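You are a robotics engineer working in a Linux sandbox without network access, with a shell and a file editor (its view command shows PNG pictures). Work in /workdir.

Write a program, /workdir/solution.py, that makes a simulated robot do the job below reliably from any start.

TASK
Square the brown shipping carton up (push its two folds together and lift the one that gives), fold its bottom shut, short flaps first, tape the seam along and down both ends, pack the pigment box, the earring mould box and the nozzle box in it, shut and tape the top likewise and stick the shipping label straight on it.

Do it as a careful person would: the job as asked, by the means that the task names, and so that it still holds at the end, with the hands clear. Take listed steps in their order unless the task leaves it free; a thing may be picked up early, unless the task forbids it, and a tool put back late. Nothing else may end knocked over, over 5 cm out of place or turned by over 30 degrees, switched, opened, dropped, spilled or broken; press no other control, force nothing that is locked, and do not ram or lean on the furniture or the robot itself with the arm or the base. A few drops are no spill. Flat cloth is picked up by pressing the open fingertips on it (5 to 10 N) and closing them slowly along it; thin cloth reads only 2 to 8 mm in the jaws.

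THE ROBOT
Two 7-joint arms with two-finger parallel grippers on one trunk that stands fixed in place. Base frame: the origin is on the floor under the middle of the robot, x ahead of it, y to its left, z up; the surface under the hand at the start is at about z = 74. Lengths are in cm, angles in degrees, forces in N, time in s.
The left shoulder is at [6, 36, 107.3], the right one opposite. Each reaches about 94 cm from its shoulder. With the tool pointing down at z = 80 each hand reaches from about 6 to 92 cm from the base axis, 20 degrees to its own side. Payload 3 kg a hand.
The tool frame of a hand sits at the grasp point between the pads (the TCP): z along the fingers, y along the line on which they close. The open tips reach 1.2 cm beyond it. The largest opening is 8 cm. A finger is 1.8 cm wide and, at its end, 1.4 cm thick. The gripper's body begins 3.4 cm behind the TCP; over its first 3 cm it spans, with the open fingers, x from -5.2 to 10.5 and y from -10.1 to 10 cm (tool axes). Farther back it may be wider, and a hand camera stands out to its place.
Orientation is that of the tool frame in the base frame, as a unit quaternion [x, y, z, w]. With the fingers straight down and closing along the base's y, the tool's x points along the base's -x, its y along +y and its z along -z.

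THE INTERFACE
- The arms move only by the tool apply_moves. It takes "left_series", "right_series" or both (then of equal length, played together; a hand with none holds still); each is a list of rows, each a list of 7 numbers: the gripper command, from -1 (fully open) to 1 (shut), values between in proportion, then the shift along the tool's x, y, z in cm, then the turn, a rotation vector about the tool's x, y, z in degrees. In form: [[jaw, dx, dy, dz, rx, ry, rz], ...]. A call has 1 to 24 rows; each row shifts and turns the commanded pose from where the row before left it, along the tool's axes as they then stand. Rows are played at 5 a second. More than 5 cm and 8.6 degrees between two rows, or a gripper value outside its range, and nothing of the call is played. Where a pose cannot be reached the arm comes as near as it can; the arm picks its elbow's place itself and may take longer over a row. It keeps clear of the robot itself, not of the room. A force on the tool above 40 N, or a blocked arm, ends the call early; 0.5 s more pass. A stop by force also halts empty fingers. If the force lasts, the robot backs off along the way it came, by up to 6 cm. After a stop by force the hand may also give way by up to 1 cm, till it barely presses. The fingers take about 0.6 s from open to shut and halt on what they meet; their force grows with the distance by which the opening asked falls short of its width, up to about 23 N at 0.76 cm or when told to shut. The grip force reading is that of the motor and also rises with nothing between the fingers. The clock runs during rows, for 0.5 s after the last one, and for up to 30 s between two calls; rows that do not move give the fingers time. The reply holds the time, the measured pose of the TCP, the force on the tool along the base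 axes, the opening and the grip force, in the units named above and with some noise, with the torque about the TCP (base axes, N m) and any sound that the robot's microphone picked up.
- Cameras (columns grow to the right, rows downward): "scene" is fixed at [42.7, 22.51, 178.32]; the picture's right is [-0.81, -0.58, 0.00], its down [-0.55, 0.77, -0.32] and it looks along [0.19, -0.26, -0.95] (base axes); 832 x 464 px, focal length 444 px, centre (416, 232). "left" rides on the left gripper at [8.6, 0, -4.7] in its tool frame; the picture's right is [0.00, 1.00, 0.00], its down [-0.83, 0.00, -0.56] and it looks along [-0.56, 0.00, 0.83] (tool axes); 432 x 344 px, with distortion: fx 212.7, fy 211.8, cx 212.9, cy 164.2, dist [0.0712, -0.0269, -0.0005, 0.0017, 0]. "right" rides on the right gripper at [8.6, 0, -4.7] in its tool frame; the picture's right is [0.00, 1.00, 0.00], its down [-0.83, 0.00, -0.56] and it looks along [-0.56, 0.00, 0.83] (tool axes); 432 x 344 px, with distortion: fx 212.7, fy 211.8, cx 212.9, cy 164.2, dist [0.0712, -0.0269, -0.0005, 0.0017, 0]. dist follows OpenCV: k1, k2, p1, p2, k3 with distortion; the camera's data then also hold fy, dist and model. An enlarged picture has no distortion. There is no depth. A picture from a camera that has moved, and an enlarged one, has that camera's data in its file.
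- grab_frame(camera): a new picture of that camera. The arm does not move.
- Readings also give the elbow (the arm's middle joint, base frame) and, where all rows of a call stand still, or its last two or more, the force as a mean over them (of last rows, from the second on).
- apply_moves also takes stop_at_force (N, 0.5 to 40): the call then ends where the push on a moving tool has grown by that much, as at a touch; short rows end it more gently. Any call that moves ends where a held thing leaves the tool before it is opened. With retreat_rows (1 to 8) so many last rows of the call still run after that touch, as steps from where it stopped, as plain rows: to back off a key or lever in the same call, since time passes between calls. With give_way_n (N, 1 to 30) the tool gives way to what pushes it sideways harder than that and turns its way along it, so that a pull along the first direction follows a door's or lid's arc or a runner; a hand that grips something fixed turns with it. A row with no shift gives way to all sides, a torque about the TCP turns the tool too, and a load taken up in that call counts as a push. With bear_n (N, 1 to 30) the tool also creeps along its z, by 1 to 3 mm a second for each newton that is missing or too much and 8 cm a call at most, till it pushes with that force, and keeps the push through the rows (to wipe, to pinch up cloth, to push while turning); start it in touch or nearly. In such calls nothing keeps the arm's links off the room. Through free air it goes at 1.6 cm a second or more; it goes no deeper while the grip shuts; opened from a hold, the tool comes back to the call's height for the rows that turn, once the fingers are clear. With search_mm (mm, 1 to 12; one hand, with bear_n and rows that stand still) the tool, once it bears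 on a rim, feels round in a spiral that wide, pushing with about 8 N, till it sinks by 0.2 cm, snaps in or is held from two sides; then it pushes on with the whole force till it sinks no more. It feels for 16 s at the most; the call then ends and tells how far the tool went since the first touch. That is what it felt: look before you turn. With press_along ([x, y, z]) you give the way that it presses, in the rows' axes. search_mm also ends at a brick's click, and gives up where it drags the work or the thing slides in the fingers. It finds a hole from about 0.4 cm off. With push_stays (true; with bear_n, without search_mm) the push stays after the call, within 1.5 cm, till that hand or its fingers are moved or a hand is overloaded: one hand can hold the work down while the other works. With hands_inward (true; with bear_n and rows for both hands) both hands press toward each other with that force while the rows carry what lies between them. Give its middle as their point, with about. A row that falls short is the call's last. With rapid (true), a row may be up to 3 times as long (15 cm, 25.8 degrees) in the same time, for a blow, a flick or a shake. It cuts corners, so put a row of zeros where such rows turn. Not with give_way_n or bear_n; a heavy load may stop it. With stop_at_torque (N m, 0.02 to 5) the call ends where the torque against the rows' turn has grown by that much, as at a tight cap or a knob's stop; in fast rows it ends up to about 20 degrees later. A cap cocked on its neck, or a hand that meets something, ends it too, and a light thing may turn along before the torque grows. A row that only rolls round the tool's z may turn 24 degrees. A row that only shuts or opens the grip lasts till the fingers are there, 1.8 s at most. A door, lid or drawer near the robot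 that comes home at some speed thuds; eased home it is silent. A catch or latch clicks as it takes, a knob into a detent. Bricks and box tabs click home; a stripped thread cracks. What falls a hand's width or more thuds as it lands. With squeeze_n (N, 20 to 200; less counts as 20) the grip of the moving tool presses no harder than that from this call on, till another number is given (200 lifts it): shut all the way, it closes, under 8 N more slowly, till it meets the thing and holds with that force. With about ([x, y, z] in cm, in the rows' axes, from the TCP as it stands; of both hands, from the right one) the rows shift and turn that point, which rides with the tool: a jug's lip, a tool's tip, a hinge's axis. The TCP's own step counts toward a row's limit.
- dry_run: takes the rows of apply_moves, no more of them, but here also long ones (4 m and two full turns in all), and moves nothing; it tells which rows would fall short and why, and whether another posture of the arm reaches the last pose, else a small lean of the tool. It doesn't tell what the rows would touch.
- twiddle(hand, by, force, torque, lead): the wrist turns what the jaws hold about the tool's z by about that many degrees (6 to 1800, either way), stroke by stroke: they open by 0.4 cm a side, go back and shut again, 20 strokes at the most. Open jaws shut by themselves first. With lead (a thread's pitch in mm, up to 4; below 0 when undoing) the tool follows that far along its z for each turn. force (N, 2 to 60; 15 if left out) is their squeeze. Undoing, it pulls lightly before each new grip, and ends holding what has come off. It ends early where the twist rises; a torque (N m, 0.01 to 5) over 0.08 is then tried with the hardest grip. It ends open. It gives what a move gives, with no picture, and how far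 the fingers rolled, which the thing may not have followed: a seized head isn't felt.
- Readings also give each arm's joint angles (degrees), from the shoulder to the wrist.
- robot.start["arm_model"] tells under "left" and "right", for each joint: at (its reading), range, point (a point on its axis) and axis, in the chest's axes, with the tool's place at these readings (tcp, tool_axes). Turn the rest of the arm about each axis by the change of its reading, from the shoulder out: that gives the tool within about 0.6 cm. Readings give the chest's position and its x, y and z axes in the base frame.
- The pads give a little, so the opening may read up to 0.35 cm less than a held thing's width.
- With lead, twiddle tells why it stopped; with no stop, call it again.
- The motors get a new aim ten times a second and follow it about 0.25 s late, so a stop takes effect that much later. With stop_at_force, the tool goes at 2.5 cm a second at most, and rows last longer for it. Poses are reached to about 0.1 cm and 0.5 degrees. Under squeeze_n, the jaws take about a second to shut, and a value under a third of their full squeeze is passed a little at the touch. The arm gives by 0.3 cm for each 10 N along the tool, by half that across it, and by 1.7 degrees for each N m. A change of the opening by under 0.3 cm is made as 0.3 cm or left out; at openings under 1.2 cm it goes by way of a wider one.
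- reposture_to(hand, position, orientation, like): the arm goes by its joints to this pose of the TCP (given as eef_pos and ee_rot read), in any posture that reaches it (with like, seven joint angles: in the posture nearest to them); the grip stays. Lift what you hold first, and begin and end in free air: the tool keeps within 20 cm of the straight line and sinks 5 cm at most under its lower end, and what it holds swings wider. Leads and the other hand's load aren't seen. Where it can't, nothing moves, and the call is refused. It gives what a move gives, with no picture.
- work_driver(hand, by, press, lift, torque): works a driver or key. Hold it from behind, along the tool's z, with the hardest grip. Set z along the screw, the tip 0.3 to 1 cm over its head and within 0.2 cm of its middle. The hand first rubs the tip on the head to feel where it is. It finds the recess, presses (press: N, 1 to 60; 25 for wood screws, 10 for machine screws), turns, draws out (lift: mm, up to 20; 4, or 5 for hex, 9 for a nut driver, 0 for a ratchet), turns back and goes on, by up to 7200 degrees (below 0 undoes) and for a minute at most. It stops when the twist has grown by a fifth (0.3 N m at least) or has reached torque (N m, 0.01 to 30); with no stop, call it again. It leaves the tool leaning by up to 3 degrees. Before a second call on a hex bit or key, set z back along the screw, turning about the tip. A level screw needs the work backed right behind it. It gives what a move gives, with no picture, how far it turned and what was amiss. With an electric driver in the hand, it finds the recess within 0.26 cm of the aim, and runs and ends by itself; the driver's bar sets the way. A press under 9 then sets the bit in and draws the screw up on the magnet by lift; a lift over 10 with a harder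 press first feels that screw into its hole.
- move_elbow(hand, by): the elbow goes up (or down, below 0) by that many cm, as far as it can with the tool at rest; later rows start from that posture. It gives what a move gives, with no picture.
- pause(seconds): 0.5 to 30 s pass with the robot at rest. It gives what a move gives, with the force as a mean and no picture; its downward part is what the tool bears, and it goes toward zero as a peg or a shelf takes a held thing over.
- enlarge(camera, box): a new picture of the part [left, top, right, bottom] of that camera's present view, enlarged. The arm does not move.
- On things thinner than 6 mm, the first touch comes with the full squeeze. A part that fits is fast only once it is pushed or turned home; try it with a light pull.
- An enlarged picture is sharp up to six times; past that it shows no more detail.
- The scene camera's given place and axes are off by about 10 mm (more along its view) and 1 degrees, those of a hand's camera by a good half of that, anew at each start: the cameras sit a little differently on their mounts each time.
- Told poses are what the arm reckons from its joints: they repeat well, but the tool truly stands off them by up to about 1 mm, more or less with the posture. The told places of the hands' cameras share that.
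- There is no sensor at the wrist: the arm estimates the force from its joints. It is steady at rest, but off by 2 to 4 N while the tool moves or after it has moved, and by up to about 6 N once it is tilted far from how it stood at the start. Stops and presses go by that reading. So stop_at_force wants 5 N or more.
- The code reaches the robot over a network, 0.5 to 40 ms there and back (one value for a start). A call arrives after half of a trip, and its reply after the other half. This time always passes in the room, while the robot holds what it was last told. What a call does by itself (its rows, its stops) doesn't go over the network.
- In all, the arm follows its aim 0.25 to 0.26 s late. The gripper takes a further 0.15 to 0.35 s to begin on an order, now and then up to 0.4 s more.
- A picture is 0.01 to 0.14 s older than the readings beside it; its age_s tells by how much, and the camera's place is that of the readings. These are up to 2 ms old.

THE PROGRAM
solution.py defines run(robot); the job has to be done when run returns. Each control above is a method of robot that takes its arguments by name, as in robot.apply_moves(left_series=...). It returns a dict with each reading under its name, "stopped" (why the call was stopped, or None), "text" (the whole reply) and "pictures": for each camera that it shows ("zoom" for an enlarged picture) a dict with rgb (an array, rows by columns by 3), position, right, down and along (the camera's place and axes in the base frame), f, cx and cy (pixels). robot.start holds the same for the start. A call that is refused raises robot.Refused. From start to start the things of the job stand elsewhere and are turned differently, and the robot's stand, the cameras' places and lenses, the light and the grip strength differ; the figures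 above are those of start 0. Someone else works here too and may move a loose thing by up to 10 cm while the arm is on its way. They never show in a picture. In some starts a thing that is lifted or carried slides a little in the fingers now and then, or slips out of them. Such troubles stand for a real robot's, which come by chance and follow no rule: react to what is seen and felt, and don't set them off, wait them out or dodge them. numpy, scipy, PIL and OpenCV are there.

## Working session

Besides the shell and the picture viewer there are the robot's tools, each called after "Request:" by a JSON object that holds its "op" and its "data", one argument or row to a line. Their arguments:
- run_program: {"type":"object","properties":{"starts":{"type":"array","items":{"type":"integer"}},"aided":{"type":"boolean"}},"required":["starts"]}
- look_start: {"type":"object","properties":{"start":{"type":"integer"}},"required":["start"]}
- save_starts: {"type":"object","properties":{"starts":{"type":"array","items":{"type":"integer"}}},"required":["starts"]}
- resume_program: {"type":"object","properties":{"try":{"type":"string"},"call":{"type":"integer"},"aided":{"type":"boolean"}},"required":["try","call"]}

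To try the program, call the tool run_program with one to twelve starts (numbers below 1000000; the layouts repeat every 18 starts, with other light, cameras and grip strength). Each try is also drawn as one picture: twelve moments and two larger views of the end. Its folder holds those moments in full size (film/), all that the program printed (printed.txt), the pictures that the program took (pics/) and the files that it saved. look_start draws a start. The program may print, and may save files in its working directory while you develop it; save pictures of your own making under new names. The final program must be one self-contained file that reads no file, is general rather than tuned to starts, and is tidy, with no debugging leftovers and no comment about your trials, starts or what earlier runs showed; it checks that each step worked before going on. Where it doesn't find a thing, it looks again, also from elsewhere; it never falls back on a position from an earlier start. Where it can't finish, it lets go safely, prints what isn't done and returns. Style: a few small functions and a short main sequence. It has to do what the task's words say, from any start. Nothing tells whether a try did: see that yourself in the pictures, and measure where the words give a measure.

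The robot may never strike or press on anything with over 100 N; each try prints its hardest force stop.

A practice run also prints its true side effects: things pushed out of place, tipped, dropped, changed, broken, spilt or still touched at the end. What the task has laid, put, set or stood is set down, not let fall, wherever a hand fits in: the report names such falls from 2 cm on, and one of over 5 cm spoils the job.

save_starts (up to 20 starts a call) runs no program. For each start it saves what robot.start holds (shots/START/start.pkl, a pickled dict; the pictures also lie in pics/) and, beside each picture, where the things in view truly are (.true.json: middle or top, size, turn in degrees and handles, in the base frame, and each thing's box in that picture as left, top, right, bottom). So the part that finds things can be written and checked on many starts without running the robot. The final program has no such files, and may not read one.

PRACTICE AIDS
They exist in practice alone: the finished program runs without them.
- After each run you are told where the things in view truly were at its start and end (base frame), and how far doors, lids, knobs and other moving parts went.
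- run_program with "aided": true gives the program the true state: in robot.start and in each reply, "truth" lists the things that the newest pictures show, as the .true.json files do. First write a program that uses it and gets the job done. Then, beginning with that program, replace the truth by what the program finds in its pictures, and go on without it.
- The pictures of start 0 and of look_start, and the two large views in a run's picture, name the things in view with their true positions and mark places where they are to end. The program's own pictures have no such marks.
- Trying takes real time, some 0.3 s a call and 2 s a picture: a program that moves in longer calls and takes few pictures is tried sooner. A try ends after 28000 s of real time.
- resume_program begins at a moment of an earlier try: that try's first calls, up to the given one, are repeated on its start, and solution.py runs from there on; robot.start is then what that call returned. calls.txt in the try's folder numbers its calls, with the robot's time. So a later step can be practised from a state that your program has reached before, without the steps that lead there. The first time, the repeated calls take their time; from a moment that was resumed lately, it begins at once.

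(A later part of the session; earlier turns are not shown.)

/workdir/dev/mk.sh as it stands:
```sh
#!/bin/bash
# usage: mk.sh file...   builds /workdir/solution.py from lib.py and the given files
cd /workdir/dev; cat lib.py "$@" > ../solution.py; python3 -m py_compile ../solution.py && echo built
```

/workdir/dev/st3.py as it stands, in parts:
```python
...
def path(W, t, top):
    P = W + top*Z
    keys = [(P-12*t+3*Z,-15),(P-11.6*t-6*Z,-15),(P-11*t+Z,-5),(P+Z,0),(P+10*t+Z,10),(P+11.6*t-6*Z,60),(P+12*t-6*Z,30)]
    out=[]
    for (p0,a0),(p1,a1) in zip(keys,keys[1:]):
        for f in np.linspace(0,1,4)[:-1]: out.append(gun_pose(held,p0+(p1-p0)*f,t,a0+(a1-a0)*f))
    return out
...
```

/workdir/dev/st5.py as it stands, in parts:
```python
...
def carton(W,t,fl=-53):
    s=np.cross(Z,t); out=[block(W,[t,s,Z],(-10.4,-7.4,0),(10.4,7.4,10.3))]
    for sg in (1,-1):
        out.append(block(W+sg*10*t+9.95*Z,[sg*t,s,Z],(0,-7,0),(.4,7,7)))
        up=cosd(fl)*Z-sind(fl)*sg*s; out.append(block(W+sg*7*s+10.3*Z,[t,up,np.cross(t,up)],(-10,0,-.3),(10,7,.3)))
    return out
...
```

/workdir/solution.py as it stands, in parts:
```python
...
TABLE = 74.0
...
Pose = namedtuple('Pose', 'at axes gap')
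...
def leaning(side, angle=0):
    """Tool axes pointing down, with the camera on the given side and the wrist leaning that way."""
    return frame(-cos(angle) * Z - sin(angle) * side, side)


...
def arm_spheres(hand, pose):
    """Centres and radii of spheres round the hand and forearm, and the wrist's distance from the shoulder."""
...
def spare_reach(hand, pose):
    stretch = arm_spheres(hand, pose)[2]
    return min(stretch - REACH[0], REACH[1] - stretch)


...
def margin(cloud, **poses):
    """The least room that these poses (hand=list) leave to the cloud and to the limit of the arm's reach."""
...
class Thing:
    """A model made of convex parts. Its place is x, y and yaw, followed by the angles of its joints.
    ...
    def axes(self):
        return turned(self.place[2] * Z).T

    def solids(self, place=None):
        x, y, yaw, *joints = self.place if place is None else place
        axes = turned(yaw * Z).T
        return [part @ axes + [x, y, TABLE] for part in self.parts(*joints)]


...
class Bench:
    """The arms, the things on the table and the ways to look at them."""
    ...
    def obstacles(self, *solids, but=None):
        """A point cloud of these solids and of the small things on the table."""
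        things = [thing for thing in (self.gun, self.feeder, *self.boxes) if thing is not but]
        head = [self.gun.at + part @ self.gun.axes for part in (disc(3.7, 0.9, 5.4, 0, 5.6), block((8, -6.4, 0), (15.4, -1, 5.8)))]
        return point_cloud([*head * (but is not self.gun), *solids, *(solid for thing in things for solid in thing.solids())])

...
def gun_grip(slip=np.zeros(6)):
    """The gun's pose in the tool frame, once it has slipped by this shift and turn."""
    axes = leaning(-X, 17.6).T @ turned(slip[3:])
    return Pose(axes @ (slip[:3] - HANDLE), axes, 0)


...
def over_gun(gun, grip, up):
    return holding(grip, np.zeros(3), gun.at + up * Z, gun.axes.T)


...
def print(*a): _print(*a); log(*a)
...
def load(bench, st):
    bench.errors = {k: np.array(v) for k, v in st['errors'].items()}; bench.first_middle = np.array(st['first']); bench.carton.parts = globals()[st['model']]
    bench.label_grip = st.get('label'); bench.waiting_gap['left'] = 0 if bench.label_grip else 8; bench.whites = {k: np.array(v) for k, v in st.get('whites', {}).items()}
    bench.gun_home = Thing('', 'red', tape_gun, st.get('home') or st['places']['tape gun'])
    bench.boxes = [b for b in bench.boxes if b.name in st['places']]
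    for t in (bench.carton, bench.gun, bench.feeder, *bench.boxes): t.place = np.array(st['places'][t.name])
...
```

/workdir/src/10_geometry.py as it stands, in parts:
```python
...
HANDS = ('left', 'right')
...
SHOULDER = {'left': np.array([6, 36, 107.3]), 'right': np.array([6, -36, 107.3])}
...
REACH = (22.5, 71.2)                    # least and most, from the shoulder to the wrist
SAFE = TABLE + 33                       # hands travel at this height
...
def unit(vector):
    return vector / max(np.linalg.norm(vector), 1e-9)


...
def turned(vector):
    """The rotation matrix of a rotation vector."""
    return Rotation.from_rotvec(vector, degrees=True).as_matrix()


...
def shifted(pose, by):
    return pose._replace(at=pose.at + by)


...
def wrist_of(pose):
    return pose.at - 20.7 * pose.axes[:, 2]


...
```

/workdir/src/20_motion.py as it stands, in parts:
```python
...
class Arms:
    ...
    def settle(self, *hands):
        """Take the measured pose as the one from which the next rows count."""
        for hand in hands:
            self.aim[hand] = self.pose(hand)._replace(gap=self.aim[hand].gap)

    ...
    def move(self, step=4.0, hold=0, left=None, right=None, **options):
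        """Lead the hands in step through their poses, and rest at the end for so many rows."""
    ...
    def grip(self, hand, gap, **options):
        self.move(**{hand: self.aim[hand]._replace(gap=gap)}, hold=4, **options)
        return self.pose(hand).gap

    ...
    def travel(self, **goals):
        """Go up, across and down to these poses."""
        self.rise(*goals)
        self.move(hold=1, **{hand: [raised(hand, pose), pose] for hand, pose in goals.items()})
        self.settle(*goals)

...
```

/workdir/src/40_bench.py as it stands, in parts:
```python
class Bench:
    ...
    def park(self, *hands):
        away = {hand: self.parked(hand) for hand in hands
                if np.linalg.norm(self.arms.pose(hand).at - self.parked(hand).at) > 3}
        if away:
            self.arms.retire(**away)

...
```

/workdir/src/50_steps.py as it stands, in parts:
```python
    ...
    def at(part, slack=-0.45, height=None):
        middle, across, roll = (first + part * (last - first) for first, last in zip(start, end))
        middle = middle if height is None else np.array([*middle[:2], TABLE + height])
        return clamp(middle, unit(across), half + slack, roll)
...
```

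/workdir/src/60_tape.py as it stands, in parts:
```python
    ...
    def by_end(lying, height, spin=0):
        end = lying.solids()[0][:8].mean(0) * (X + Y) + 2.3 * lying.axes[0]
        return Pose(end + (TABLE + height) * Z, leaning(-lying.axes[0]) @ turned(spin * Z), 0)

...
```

```bash
cd /workdir; cat src/70_pack.py; cat src/mk.sh; cat dev/y4.py; cat dev/xrun.sh; cat dev/from.sh; cat dev/hook.py
```

```text
# ---------------------------------------------------------------------- packing and labelling

def grasps(box):
    """Ways (hand, pose) to take the box by one end; leaning over that end lets the other one hang low."""
    length, width, height = np.ptp(box.parts()[0], axis=0)
    for hand, side in itertools.product(HANDS[::-1], (box.axes[0], -box.axes[0])):
        toward_shoulder = unit(np.cross(Z, SHOULDER[hand] - box.at))
        for axes in [leaning(side, lean) for lean in (0, 15, 25)] + [turned(lean * toward_shoulder) @ leaning(side) for lean in (10, 20, 30)]:
            point = box.at + (length / 2 - 1.6) * side + (height - 0.65 - width / 2 * abs(axes[2, 1])) * Z
            yield hand, touching(point, axes, width + 2.2)


def in_hand(box, grasp):
    return (box.solids()[0] - grasp.at) @ grasp.axes


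def plan_pick(bench, box, floor, spots=()):
    """Where the carton should stand for the box to be taken (here or on one of the spots), and the best grasp."""
    carton, things, options = bench.carton, bench.obstacles(), []
    for spot in sorted([carton.at, *spots], key=lambda spot: np.linalg.norm(spot - carton.at)):
        place = np.r_[spot[:2], min(carton.place[2], bearing(spot - SHOULDER['right']) + 12), carton.place[3:]]
        cloud = bench.obstacles(*carton.solids(place), but=box)
        free = things.query(np.linspace(carton.at, spot, 5)[1:] + 2 * Z)[0].min() - 12 if any(spot - carton.at) else np.inf
        for hand, grasp in grasps(box):
            reach = min(spare_reach(arm, Pose(spot + ahead * carton.axes[0] + 15 * Z, leaning(X), 4))
                        for arm, ahead in ((hand, 4), ('right', -11))) - 1
            room = margin(cloud, **{hand: [shifted(grasp, up * Z) for up in (0, 4, 8, 16)]})
            twist = (attitude(hand, grasp)[1] - 25) / 5
            sinks = DEEPEST + 0.35 - floor - in_hand(box, grasp)[:, 2].mean() - box.parts()[0][:, 2].mean()
            options.append((max(np.ceil(sinks - 0.1), 2), min(free, reach, room, twist), place[:3], hand, grasp))
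    return choose(sorted(options, key=lambda option: option[0]), lambda option: option[1], 0.7)[2:]


def take_box(bench, box, floor):
    """Move the carton out of the way if need be and grip the box; gives the hand and the box's corners in it."""
    arms = bench.arms
    bench.look(box, 'scene')
    spots = [bench.first_middle + [dx, dy, 0] for dx in (-3, 1) for dy in range(-20, 21, 5)]
    bring(bench, plan_pick(bench, box, floor, spots)[0])
    hand, grasp = plan_pick(bench, box, floor)[1:]
    bench.park(*set(HANDS) - {hand})
    arms.travel(**{hand: shifted(grasp, 11 * Z)})
    bench.confirm(box, hand)
    grasp = min((pose for _, pose in grasps(box)), key=lambda pose: np.linalg.norm(pose.axes - grasp.axes))
    arms.move(**{hand: [shifted(grasp, 8 * Z), shifted(grasp, 2 * Z)]})
    arms.move(1, 1, **{hand: grasp})
    require(arms.grip(hand, 0, squeeze_n=20) > 2, f'the {box.name} is not in the fingers')
    return hand, in_hand(box, grasp)


def lower_into(bench, hand, corners, end, floor):
    """Set the held box, whose corners are given in the tool frame, down against one end of the carton."""
    arms, carton = bench.arms, bench.carton
    ahead, low = min(LONG / 2 + corners[:, 0].min(), 3.8), max(DEEPEST, floor + corners[:, 2].max())

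    def inside(short, up):
        return Pose(carton.at + end * (ahead - short) * carton.axes[0] + up * Z, leaning(-end * carton.axes[0]), 0)
    arms.travel(**{hand: inside(1, 30)})
    bench.look(carton, *CAMERAS)
    require(arms.pose(hand).gap > 2, 'the box has slipped out')
    arms.move(3, **{hand: [inside(1, 26), inside(1, 11)]})
    arms.move(0.7, 2, **{hand: [inside(0, 9), inside(0, low)]})
    arms.grip(hand, arms.pose(hand).gap + 1.2)
    arms.move(2, 1, **{hand: [inside(0.5, 24)._replace(gap=arms.aim[hand].gap)]})


def seen_inside(bench, box, camera):
    view, carton = bench.view(camera, box), bench.carton
    floor = carton.at + np.mgrid[-9:10, -6:7, 4:5].T[0] @ carton.axes
    return np.nansum(view.sample(box.colour, view.project(floor))) > 8


def pack(bench, name, end, floor):
    """Put the box at the near (-1) or far (1) end of the carton, on something that high."""
    box = next(box for box in bench.boxes if box.name == name)
    bench.park(*HANDS)
    if not seen_inside(bench, box, 'scene'):
        hand, corners = take_box(bench, box, floor)
        lower_into(bench, hand, corners, end, floor)
        require(seen_inside(bench, box, hand), f'the {name} is not seen in the carton')
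    bench.watch()
    bench.boxes.remove(box)


def label_hand(tip, toward, pitch, gap, swing, roll=0):
    """The jaws on both faces of a label that points that way and down, with the wrist swung aside."""
    axes = frame(cos(pitch) * toward - sin(pitch) * Z, np.cross(Z, toward))
    return touching(tip - 0.6 * abs(sin(swing)) * axes[:, 2], axes @ turned(swing * Y) @ turned(roll * Z), gap)


def bend_left_wrist(arms, poses):
    """Go to one of these poses in free air with the wrist bent sideways, so that the tool can lie flat."""
    for pose in poses:
        with contextlib.suppress(arms.robot.Refused):
            return arms.reposture('left', pose, [15, 10, 15, 120, -65 * np.sign(left_bend(pose)), 50, -20])
    raise Trouble('the left wrist does not get into place')


def label_spot(carton, way, ahead, up):
    """A point over the left flap, from the middle of the label, which is laid away from the robot (1) or toward it."""
    return rim(carton) + np.array([way * (ahead - 2.5), 3.5, CARD / 2 + up]) @ carton.axes


def take_label(bench):
    """Pinch the end that overhangs the feeder and peel the label off, in a grip in which it can be laid, too."""
    arms, carton, cloud = bench.arms, bench.carton, bench.obstacles(but=bench.feeder)
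    leftward = choose(range(0, 17, 2), lambda by: np.linalg.norm((carton.at + by * Y - SHOULDER['right'])[:2]), 46)
    turn_to(bench, min(carton.place[2], 18 + leftward / 2), leftward)
    bench.find(bench.feeder)
    label = Thing('label', 'white', cuboid(*LABEL, 7.55, 7.45), bench.feeder.place - 4 * bench.feeder.axes[0])

    def at(ahead, up, gap, *grip):
        return label_hand(label.at + (ahead - 3.4) * label.axes[0] + (7.5 + up) * Z, label.axes[0], 50, gap, *grip)

    def room(option):
        way, swing = option
        taking, laying = at(0, 0, 3, swing), label_hand(label_spot(carton, way, -3, 2), way * carton.axes[0], 50, 0, swing)
        distance = np.linalg.norm(wrist_of(taking) - SHOULDER['left'])
        return min(distance - 32, (abs(left_bend(taking)) - 35) / 5, margin(cloud, left=[taking, laying]) - 1)
    way, swing = choose([(1, 0), (1, -15), (1, 15), (1, -30), (1, 30), (-1, 55)], room)
    grip = swing, 0 if left_bend(at(0, 0, 3, swing)) > 0 else 180
    bend_left_wrist(arms, [at(ahead, up, 3.2, *grip) for ahead in (10, 15, 5) for up in (25, 20)])
    arms.move(hold=1, left=at(1, 12, 3.2, *grip))
    require(bench.look(label, 'left', within=3), 'the label is not seen on the feeder')
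    arms.move(2, left=[at(-2, 4, 3.2, *grip), at(-2, 0.4, 3.2, *grip)])
    arms.move(0.6, 2, left=[at(0.3, 0.2, 3.2, *grip), at(0.6, 1.2, 2, *grip)])
    arms.grip('left', 0, squeeze_n=200)
    arms.move(0.5, left=[at(0.3, 3, 0, *grip), at(1, 6, 0, *grip), at(3, 14, 0, *grip)])
    arms.move(left=at(4, 18, 0, *grip))
    arms.reposture('left', bench.parked('left')._replace(gap=0), UPRIGHT)
    require(not bench.look(label, 'scene', within=1), 'the label stayed on the feeder')
    bench.label_grip, bench.waiting_gap['left'] = (way, grip), 0


def stick_label(bench):
    """Lay the label along the left flap; the right hand holds it while the left lets go, and dabs it down."""
    arms, carton, (way, grip) = bench.arms, bench.carton, bench.label_grip

    def giver(ahead, up, pitch, gap=0):
        return label_hand(label_spot(carton, way, ahead, up), way * carton.axes[0], pitch, gap, *grip)

    def presser(ahead, up, back=0):
        axes = leaning(heading(carton.place[2] - 90 + 55 * way), 28)
        return touching(label_spot(carton, way, ahead, up), axes, 8, TIP + [0.9, 4.7 * way, back])
    bench.watch()
    arms.move(right=viewpoint(rim(carton), -carton.axes[1], 45, 40))
    bend_left_wrist(arms, [giver(-1.6, 22, pitch) for pitch in (35, 50, 42, 58)])
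    arms.move(hold=1, left=giver(-1.6, 8, 35))
    bench.confirm(carton, 'right', 'scene')
    arms.move(0.6, 2, left=[giver(-1.6, 5.7, 35), giver(-2.4, 4.2, 40), giver(-2.9, 2.7, 45), giver(-3.2, 1.7, 50)])
    arms.move(right=[shifted(presser(4, 0, 12), -10 * carton.axes[1]), presser(4, 0, 6), presser(4, 0, 2)])
    arms.move(0.5, 2, right=presser(4, -0.6))
    arms.grip('left', 1.3)
    bench.waiting_gap['left'] = 8
    arms.move(0.5, left=[giver(-5, 2.1, 50, 1.3), giver(-8, 4.2, 50, 1.3)])
    arms.move(left=[shifted(giver(-8, up, 50, 1.3), aside * carton.axes[1]) for aside, up in ((14, 7), (20, 16))])
    arms.move(0.6, right=[presser(ahead, up) for ahead in np.linspace(4, -4, 7) for up in (0.8, -0.5, -0.5, 0.8)])


def check_label(bench):
    carton, (way, _) = bench.carton, bench.label_grip
    bench.watch()
    label = Thing('label', 'white', cuboid(*LABEL, 10.55, 10.45), [*label_spot(carton, way, 0, 0)[:2], carton.place[2]])
    require(bench.look(label, *CAMERAS, within=4), 'the label is not seen on the carton')
    require(abs(label.place[2] - carton.place[2]) < 6, 'the label is not straight')
#!/bin/bash
# mk.sh            : final build
# mk.sh 'python'   : dev build with hooks and that line appended
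cd /workdir/src; cat [0-9]*.py > ../solution.py
if [ $# -gt 0 ]; then cat ../dev/hook.py >> ../solution.py; echo "$1" >> ../solution.py; fi
python3 -m py_compile ../solution.py && wc -l ../solution.py; python3 -m pyflakes ../solution.py 2>/dev/null | grep -v "unused\|redefinition" | head
def experiment(bench):
    arms, gun = bench.arms, bench.gun
    for roll, up, back in ((85, 12.5, 4), (-85, 12.5, 4)):
        take_gun(bench); arms.rise('right'); nose = gun.axes[0]
        def edge(roll, up): return holding(gun_grip(), HANDLE, gun.at - 4 * nose + up * Z, turned(roll * nose) @ gun.axes.T)
        with contextlib.suppress(Exception): arms.move(right=[edge(0, 25), edge(roll / 2, 20), edge(roll, up)], hold=2)
        arms.grip('right', 8); bench.park('right')
        print('put back', roll, attempt(bench, 'put back', put_gun_back), DEV['calls'])
#!/bin/bash
# xrun.sh RUN STEP file.py : dev build whose run() loads that state and calls experiment(bench)
f=$(ls -d /workdir/runs/$1* | head -1)/state$(printf %02d $2).json
/workdir/src/mk.sh "TRIES=4; DEV.update(first=$2, state=$(sed s/null/None/g $f))
$(cat $3)
def run(robot):
    bench = DEV['bench'] = Bench(Spy(robot)); load(bench, DEV['state']); experiment(bench)"
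#!/bin/bash
# from.sh RUN STEP [extra python]: dev build that resumes at that step
f=$(ls -d /workdir/runs/$1* | head -1)/state$(printf %02d $2).json
/workdir/src/mk.sh "TRIES=4; DEV.update(first=$2, state=$(sed s/null/None/g $f)); $3"; echo "resume $(basename $(dirname $f)) call $(python3 -c "import json;print(json.load(open('$f'))['call'])")"


# ---- dev hooks
import pickle, os, time, traceback
np.set_printoptions(precision=2, suppress=True, linewidth=220)
DEV = dict(truth={}, n=0, calls=0, stop=None, first=0, state=None, tries=2)
_print = print
def log(*a): _print(*a, file=open('log.txt', 'a'))
def print(*a): _print(*a); log(*a)
class Spy:
    def __init__(self, r): self._r = r; DEV['calls'] = (DEV['state'] or {}).get('call', 0); self.start = r.start; self.Refused = r.Refused
    def __getattr__(self, name):
        f = getattr(self._r, name)
        def call(**k):
            r = f(**k); DEV['calls'] += 1
            for t in r.get('truth', []): DEV['truth'][t['name'].replace('brown shipping ', '')] = t
            if name in ('apply_moves', 'reposture_to'):
                import inspect
                where = [f'{x.function}:{x.lineno}' for x in inspect.stack(0)[1:6] if x.function not in ('play', 'move', '<genexpr>', 'call', 'roll')][0]
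                F = ' '.join(f"{h[0]}{np.round(r[h + '_ft_force']).astype(int)}" for h in HANDS if np.linalg.norm(r[h + '_ft_force']) > 4.5)
                odd = [l[:230] for l in r['text'].split('\n') if 'heard' in l or 'reach' in l or 'stopped' in l.lower() or 'held back' in l]
                big = max(np.linalg.norm(r[h + '_ft_force']) for h in HANDS) > 27
                if 'lay_tape' in where or 'gun' in where or 'measure' in where or 'tape_seam' in where: F = F if big else ''
                if F or odd and odd != ['heard: rip'] and odd != ['heard: rip, rip']: log('   .', DEV['calls'], where, F, *odd)
                _print(DEV['calls'], where, *[' '.join('%d' % x for x in r[h + '_joint angles']) + ' |' for h in HANDS], file=open('joints.txt', 'a'))
                if DEV.get('grip') is not None and 'lay_tape' in where:
                    p = Rotation.from_quat(r['right_ee_rot']).as_matrix(); g = DEV['grip']; c = DEV['bench'].carton; w = np.array(r['right_eef_pos']) + p @ (g.at + g.axes @ ROLLER) - rim(c) - .18 * Z
                    log('     roller', DEV['calls'], c.axes @ w, 'F', np.round(c.axes @ r['right_ft_force'], 1), 'T%.2f' % (c.axes[1] @ r['right_wrist_torque']), 'g%.2f' % r['right_finger_gap'], *re.findall('heard: (.*)', r['text']))
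            return r
        return call
def overlay(view, solids):
    im = np.clip(view.rgb * 150, 0, 255).astype(np.uint8); im[~view.known] //= 2
    d = [view.project(s) for s in solids]; w, n = outline(d)
    for p in w @ np.vstack(d):
        if abs(p).max() < 5000: cv2.circle(im, tuple(np.int32(np.round(p))), 0, (0, 0, 255), -1)
    if im.shape[1] > 500:
        c = np.clip(np.vstack(d).mean(0), [216, 172], [616, 292]).astype(int); im = im[c[1] - 172:c[1] + 172, c[0] - 216:c[0] + 216]
    return im[..., ::-1]
_fit = fit
def fit(views, colour, shapes, start, spread):
    v, q = _fit(views, colour, shapes, start, spread); DEV.setdefault('q', []).append(q); return v, q
def true_place(thing):
    T = DEV['truth']
    if thing.name == 'carton':
        c = T.get('carton')
        if not c: return None
        if thing.parts is lying_carton: return np.array([*c['centre'][:2], c['yaw']])
        n = heading(c['yaw'] + 90); p = np.array(c['centre'])
        return min((np.array([*(p + sg * 7.18 * n)[:2], c['yaw']]) for sg in (1, -1)), key=lambda a: np.linalg.norm(a[:2] - thing.place[:2]))
    t = T.get({'tape gun': 'red tape gun', 'label': 'shipping label'}.get(thing.name, thing.name))
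    return t and np.array([*t['centre'][:2], t['yaw']])
_locate = locate
def locate(thing, views, **k):
    DEV['q'] = []; ok = _locate(thing, views, **k); DEV['n'] += 1; t = true_place(thing)
    e = '' if t is None else np.r_[thing.place[:2] - t[:2], (thing.place[2] - t[2] + 45) % 90 - 45]
    ang = ' '.join(f"{''.join(w[0] for w in n.split()[1:]).upper()}={x['now']:.0f}" for n, x in sorted(DEV['truth'].items()) if 'now' in x and n.startswith('carton') and abs(x['now']) > 3 and abs(x['now'] - 90) > 2.5) if thing.name == 'carton' else ''
    log('  L%d' % DEV['n'], thing.name[:7], 'q%.2f' % max(DEV['q']), np.round(thing.place).astype(int), 'err', e, ang)
    cv2.imwrite('L%03d.jpg' % DEV['n'], np.hstack([overlay(v, thing.solids()) for v in views]))
    return ok
_measure_grip = measure_grip
def measure_grip(bench):
    views = []; old = bench.view
    bench.view = lambda *a: views.append(old(*a)) or views[-1]
    try: g = _measure_grip(bench)
    finally: del bench.view
    p = bench.arms.pose('right'); DEV['n'] += 1
    cv2.imwrite('L%03d.jpg' % DEV['n'], np.hstack([overlay(v, [p.at + (g.at + x @ g.axes.T) @ p.axes.T for x in [gun_handle(-4.05)]]) for v in views]))
    t = DEV['truth'].get('red tape gun'); tr = ''
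    if t and 'handles' in t:
        cen = p.axes.T @ (np.array(t['centre']) - p.at); d = cen - p.axes.T @ (np.array(t['handles'][0]) - p.at); a = unit(d * [1, 0, 1]); tr = cen + 14.15 * a - 5.05 * Y
    log('  L%d grip q%.2f roller' % (DEV['n'], DEV['q'][-1]), g.at + g.axes @ ROLLER, 'true', tr); DEV['grip'] = g
    return g
_seen = seen_inside
def seen_inside(bench, box, camera):
    ns = np.nansum; got = []
    np.nansum = lambda a: got.append(ns(a)) or got[-1]
    try: r = _seen(bench, box, camera)
    finally: np.nansum = ns
    log('  inside', box.name[:7], camera, '%.1f' % got[-1]); return r
def dump(bench):
    return dict(label=bench.label_grip, whites={k: v.tolist() for k, v in bench.whites.items()}, errors={k: np.round(v, 3).tolist() for k, v in bench.errors.items()}, first=np.round(bench.first_middle, 2).tolist(), model=bench.carton.parts.__name__, home=None if bench.gun_home is None else bench.gun_home.place.tolist(),
                places={t.name: np.round(t.place, 2).tolist() for t in (bench.carton, bench.gun, bench.feeder, *bench.boxes)})
def load(bench, st):
    bench.errors = {k: np.array(v) for k, v in st['errors'].items()}; bench.first_middle = np.array(st['first']); bench.carton.parts = globals()[st['model']]
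    bench.label_grip = st.get('label'); bench.waiting_gap['left'] = 0 if bench.label_grip else 8; bench.whites = {k: np.array(v) for k, v in st.get('whites', {}).items()}
    bench.gun_home = Thing('', 'red', tape_gun, st.get('home') or st['places']['tape gun'])
    bench.boxes = [b for b in bench.boxes if b.name in st['places']]
    for t in (bench.carton, bench.gun, bench.feeder, *bench.boxes): t.place = np.array(st['places'][t.name])
def run(robot):
    import json
    bench = Bench(Spy(robot))
    DEV['bench'] = bench
    if DEV['state']: load(bench, DEV['state'])
    for i, (title, step, *args) in list(enumerate(STEPS))[DEV['first']:DEV['stop']]:
        log('==', i, title, 'call', DEV['calls'], 't %.0f' % bench.arms.readings['time_s'])
        if i: json.dump(dict(dump(bench), call=DEV['calls']), open('state%02d.json' % i, 'w'))
        if not attempt(bench, title, step, *args): print('FAILED', title); break
    else:
        json.dump(dict(dump(bench), call=DEV['calls']), open('state%02d.json' % (i + 1), 'w')); print('FINISHED', DEV['calls'])
    if DEV['stop'] is None: let_go(bench)
```

```bash
cd /workdir; ls runs | tail -15; cat runs/100*/log.txt | cut -c1-220 | head -60; cat dev/sum.py; cat dev/gs.py
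```

```text
089_start1
090_start1
091_start1
091_start10
091_start17
091_start5
092_start17
093_start10
094_start17
095_start17
096_start17
097_start17
098_start1
099_start1
100_start17
  L1 tape gu q1.00 [59 26 -5] err  
  L2 tape gu q0.93 [59 26 -4] err [-0.07 -0.04  0.66] 
   . 41 rise:265 r[ 0 -1 -6]
  L3 tape gu q0.71 [62 25  0] err [-4.69 -0.29  2.92] 
  L4 tape gu q1.00 [61 34 15] err [-0.1   0.19  0.26] 
  L5 tape gu q0.94 [61 34 16] err [0.08 0.01 0.55] 
   . 59 turn_gun_up:1028  stopped in row 10 (right hand): the force on the tool passed its limit at 56 N (the readings are from after the stop); the commanded pose is now the measured one
Trying to put back: a move was stopped: stopped in row 10 (right hand): the force on the tool passed its limit at 56 N (the readings are from after the stop); the commanded pose is now the measured one
  L6 carton q1.00 [ 44   3 -83   2] err [ 0.   -0.01  0.32] BW=178
  L7 tape gu q1.00 [61 34 15] err [-0.1   0.19  0.26] 
  L8 tape gu q0.94 [61 34 15] err [ 0.09 -0.04  0.47] 
   . 78 grip:261 r[ 0 -3  8]
  L9 tape gu q1.00 [59 26 -4] err [-0.04  0.16 -0.1 ] 
put back 85 True 86
  L10 tape gu q1.00 [59 26 -4] err [-0.04  0.15 -0.2 ] 
  L11 tape gu q0.94 [59 26 -4] err [-0.01 -0.12  0.02] 
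   . 94 rise:265 r[ 0 -1 -5]
   . 95 experiment:1497  right hand out of reach, approached as far as the arm can: row 6 (row 6: the arm is stretched; short by 0.8 cm and 7.0 degrees)
   . 96 grip:261  heard: thud
  L12 tape gu q0.97 [ 58  27 -26] err [-0.08  0.16  0.  ] 
  L13 tape gu q0.92 [ 58  27 -26] err [ 0.02 -0.06  0.26] 
   . 105 grip:261 r[-2 -5  8]
   . 106 turn_gun_up:1032  right hand out of reach, approached as far as the arm can: row 23 (row 23: the arm is stretched; short by 1.5 cm and 1.0 degrees)
Trying to put back: a hand could not get where it had to
   . 107 <lambda>:1349 r[ 0  0 -5] right hand out of reach, approached as far as the arm can: row 2 (row 2: the arm is stretched; short by 1.1 cm and 0.0 degrees)
While backing off: a hand could not get where it had to
   . 108 reposture:276 r[ 0  0 -5]
   . 109 travel:270  heard: thud, thud
  L14 carton q1.00 [ 44   3 -83   2] err [ 0.01 -0.    0.31] BW=178
  L15 tape gu q0.26 [ 58  27 -26] err [ 26.72  77.54 -20.74] 
  L16 tape gu q0.48 [ 58  27 -26] err [ 26.72  77.54 -20.74] 
  L17 tape gu q0.20 [ 58  27 -26] err [ 26.72  77.54 -20.74] 
Trying to put back: the tape gun is not to be seen
  L18 carton q0.99 [ 44   3 -83   2] err [ 0.01 -0.01  0.29] BW=178
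  L19 tape gu q0.26 [ 58  27 -26] err [ 26.72  77.54 -20.74] 
  L20 tape gu q0.48 [ 58  27 -26] err [ 26.72  77.54 -20.74] 
  L21 tape gu q0.20 [ 58  27 -26] err [ 26.72  77.54 -20.74] 
Trying to put back: the tape gun is not to be seen
  L22 carton q0.99 [ 44   3 -83   2] err [ 0.01 -0.01  0.28] BW=178
  L23 tape gu q0.26 [ 58  27 -26] err [ 26.72  77.54 -20.74] 
  L24 tape gu q0.43 [ 58  27 -26] err [ 26.72  77.54 -20.74] 
  L25 tape gu q0.19 [ 58  27 -26] err [ 26.72  77.54 -20.74] 
Trying to put back: the tape gun is not to be seen
put back -85 False 173
"""sum.py RUNPREFIX... : the notable lines of the logs"""
import sys, glob, re
for pre in sys.argv[1:]:
  for f in sorted(glob.glob(f'/workdir/runs/{pre}*/log.txt')):
    print('#####', f.split('/')[-2]); head = ''; places = []
    for l in open(f):
        l = l.rstrip(); show = False
        if l.startswith('=='): head = l; continue
        if l.startswith('     roller'): continue
        m = re.match(r'  L\d+ (.*?) q([\d.]+) (\[.*?\]) err (\[.*?\])?', l)
        if m:
            e = [float(x) for x in m[4][1:-1].split()] if m[4] else [0, 0, 0]
            show = (float(m[2]) < 0.6 and not (m[1] == 'label' and float(m[2]) < .3)) or (max(map(abs, e[:2])) > (1.2 if 'label f' in l else 0.6) or abs(e[2]) > 3.5) and not re.match(r'  L[12] ', l) and float(m[2]) > .3
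            if m[1] == 'carton':
                p = [int(x) for x in m[3][1:-1].split()][:3]
                if not places or max(abs(a - b) for a, b in zip(p, places[-1][1])) > 3: places.append((head.split()[1], p))
        elif ' grip q' in l:
            a, b = [[float(x) for x in t.split()] for t in re.findall(r'\[(.*?)\]', l)] + [[0, 0, 0]] * ('true [' not in l); show = max(abs(x - y) for x, y in zip(a, b)) > .5 or float(re.search(r'q([\d.]+)', l)[1]) < .6
        elif l.startswith('   .'):
            F = [sum(float(x) ** 2 for x in t.split()) ** .5 for t in re.findall(r'[lr]\[(.*?)\]', l)]
            show = max(F, default=0) > 19 or 'stopped' in l or 'thud' in l or 'held back' in l or ('reach' in l and 'travel:' not in l) or 'crack' in l
        elif l.startswith('  inside'): show = 2 < float(l.split()[-1]) < 16
        else: show = True
        if show:
            if head and head != globals().get('shown'): print(head); shown = head
            print(re.sub(r' out of reach, approached as far as the arm can: row \d+|\(1 is at the shoulder\)|\(the readings are from after the stop\)|; the commanded.*', '', l)[:210])
    print('carton', ' '.join(f'{s}:{p}' for s, p in places).replace(', ', ','))
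"""short form of ghost.py's output (stdin)"""
import re, sys
for blk in sys.stdin.read().split('== ')[1:]:
    L=blk.split('\n'); best={}
    for l in L[1:]:
        m=re.match(r'\s+(\d+) (\w+):\S+ (.*)',l)
        if not m: continue
        for it in m[3].split('; '):
            mm=re.match(r'(.*?) (-?\d+\.\d)',it); k=(m[1],m[2][:8],mm[1]); best[k]=min(best.get(k,99),float(mm[2]))
    print(L[0].split()[0], '; '.join(f'{a}.{b} {c} {v}' for (a,b,c),v in best.items() if not (c.startswith('J7') and v > 7)))
```

```bash
cd /workdir; src/mk.sh; cat > /tmp/t1.py <<'E'
import sys; sys.path.insert(0,'/workdir')
from solution import *
import json
st=json.load(open('/workdir/runs/091_start17/state01.json')); print(st['places'], st['home'])
class R: start=dict(left_ee_rot=[0,1,0,0],right_ee_rot=[0,1,0,0],left_eef_pos=[0,0,0],right_eef_pos=[0,0,0],left_finger_gap=8,right_finger_gap=8)
b=Bench(R)
for t in (b.carton,b.gun,b.feeder,*b.boxes): t.place=np.array(st['places'][t.name])
cloud=b.obstacles(*b.carton.solids(),but=b.gun)
for p in ([59,26,-4],[58,27,-26],[61,34,15]):
    g=Thing('', 'red', tape_gun, p); pose=over_gun(g,gun_grip(),0)
    c,r,s=arm_spheres('right',pose)
    print(p, margin(cloud,right=[pose]), spare_reach('right',pose), np.min(cloud.query(c)[0]-r))
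    for h in (2.3,3.5):
        end = g.solids()[0][:8].mean(0) * (X + Y) + 2.3 * g.axes[0]
        pose=Pose(end + (TABLE + h) * Z, leaning(-g.axes[0]), 0); c,r,s=arm_spheres('right',pose)
        print('   end',h,spare_reach('right',pose), np.min(cloud.query(c)[0]-r))
E
python3 /tmp/t1.py
```

```text
1390 ../solution.py
{'carton': [44.0, 2.68, -82.68, 2.0], 'tape gun': [59.28, 26.22, -4.6], 'label feeder': [52.47, 42.32, -3.65], 'pigment box': [69.47, -3.48, 40.72], 'earring mould box': [67.9, -19.58, -36.42], 'nozzle box': [64.13, 10.27, -10.43]} None
[59, 26, -4] 1.5178612102018354 4.530557610983024 1.5178612102018354
   end 2.3 6.093906083681603 1.4357714250118967
   end 3.5 6.2729373447368175 1.7860584118675016
[58, 27, -26] -0.98420250342635 1.0130877560939382 -0.98420250342635
   end 2.3 1.3345344521190867 -1.381805704298167
   end 3.5 1.5013394947784207 -0.4676716596622206
[61, 34, 15] -1.5712177661870013 -1.0896560307036225 -1.5712177661870013
   end 2.3 1.305274240843417 -1.7973274273986801
   end 3.5 1.4720092864586576 -0.6632232731531702
```

```bash
cd /workdir; ls runs/100_start17 | head -30; grep -n "" runs/100_start17/calls.txt | sed -n '22,48p' | cut -c1-260
```

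```text
L001.jpg
L002.jpg
L003.jpg
L004.jpg
L005.jpg
L006.jpg
L007.jpg
L008.jpg
L009.jpg
L010.jpg
L011.jpg
L012.jpg
L013.jpg
L014.jpg
L015.jpg
L016.jpg
L017.jpg
L018.jpg
L019.jpg
L020.jpg
L021.jpg
L022.jpg
L023.jpg
L024.jpg
L025.jpg
calls.txt
film
film.png
joints.txt
log.txt
22:22 32.5 s apply_moves
23:23 35.0 s apply_moves
24:24 35.0 s grab_frame
25:25 36.0 s apply_moves
26:26 39.3 s apply_moves
27:27 40.3 s reposture_to
28:28 40.8 s grab_frame
29:29 41.8 s grab_frame
30:30 42.1 s grab_frame
31:31 42.5 s grab_frame
32:32 42.7 s grab_frame
33:33 43.0 s grab_frame
34:34 43.1 s grab_frame
35:35 46.9 s reposture_to
36:36 48.9 s apply_moves
37:37 48.9 s grab_frame
38:38 50.1 s apply_moves
39:39 51.4 s apply_moves
40:40 53.3 s apply_moves
41:41 55.5 s apply_moves
42:42 60.0 s apply_moves
43:43 62.3 s apply_moves
44:44 64.0 s apply_moves
45:45 68.1 s reposture_to
46:46 69.2 s apply_moves
47:47 69.9 s reposture_to
48:48 70.0 s grab_frame
```

```bash
cd /workdir; cat > /tmp/e.py <<'E'
import sys; sys.path.insert(0,'dev'); from ed import sub
sub('10', '''def raised(hand, pose):
    """The pose lifted to the height of travel, and drawn in where the arm would be stretched there."""
    pose = shifted(pose, Z * max(0, SAFE - pose.at[2]))
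    return shifted(pose, unit(SHOULDER[hand] - wrist_of(pose)) * max(0, arm_spheres(hand, pose)[2] + 1.5 - REACH[1]))
''', '''def drawn_in(hand, pose):
    """The pose, nearer to the shoulder if the arm would be stretched there."""
    return shifted(pose, unit(SHOULDER[hand] - wrist_of(pose)) * max(0, arm_spheres(hand, pose)[2] + 1.5 - REACH[1]))


def raised(hand, pose):
    return drawn_in(hand, shifted(pose, Z * max(0, SAFE - pose.at[2])))
''')
sub('60', '''        return Pose(at, leaning(-lying.axes[0], 28) @ turned(spin * Z), 0)
    arms.travel(right=by_end(gun, 16)._replace(gap=5))''', '''        return drawn_in('right', Pose(at, leaning(-lying.axes[0], 28) @ turned(spin * Z), 0))
    arms.travel(right=drawn_in('right', by_end(gun, 16))._replace(gap=5))''')
sub('60', "for height in (2.3, 3.5)]", "for height in (2.3, 3.2, 3.9)]")
sub('60', "here < min(at_home - 0.5, 0)", "here < min(at_home, 0) - 0.5")
sub('90', '''def let_go(bench):
    """Back off, open the fingers and take the hands away."""
    arms = bench.arms
    arms.settle(*HANDS)
    for action in (lambda: arms.move(1, **{hand: shifted(pose, -2 * pose.axes[:, 2]) for hand, pose in arms.aim.items()}),
                   lambda: bench.park(*HANDS)):
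        try:
            action()
        except Exception as trouble:
            print('While backing off:', trouble)
''', '''def put_down(arms):
    """Lower what a hand holds until it rests on something, and open the fingers."""
    for hand, pose in arms.aim.items():
        if pose.gap == 0 and arms.pose(hand).gap > 1.2:
            with contextlib.suppress(Trouble):
                arms.move(1, stop_at_force=8, **{hand: shifted(pose, (TABLE + 2 - pose.at[2]) * Z)})
            arms.grip(hand, arms.pose(hand).gap + 1.5)


def back_off(arms):
    arms.move(1, **{hand: shifted(pose, -2 * pose.axes[:, 2]) for hand, pose in arms.aim.items()})


def let_go(bench):
    bench.arms.settle(*HANDS)
    for action, arguments in ((put_down, [bench.arms]), (back_off, [bench.arms]), (bench.park, HANDS)):
        try:
            action(*arguments)
        except Exception as trouble:
            print('While letting go:', trouble)
''')
E
python3 /tmp/e.py; src/mk.sh "TRIES=4"
```

```text
1504 ../solution.py
```

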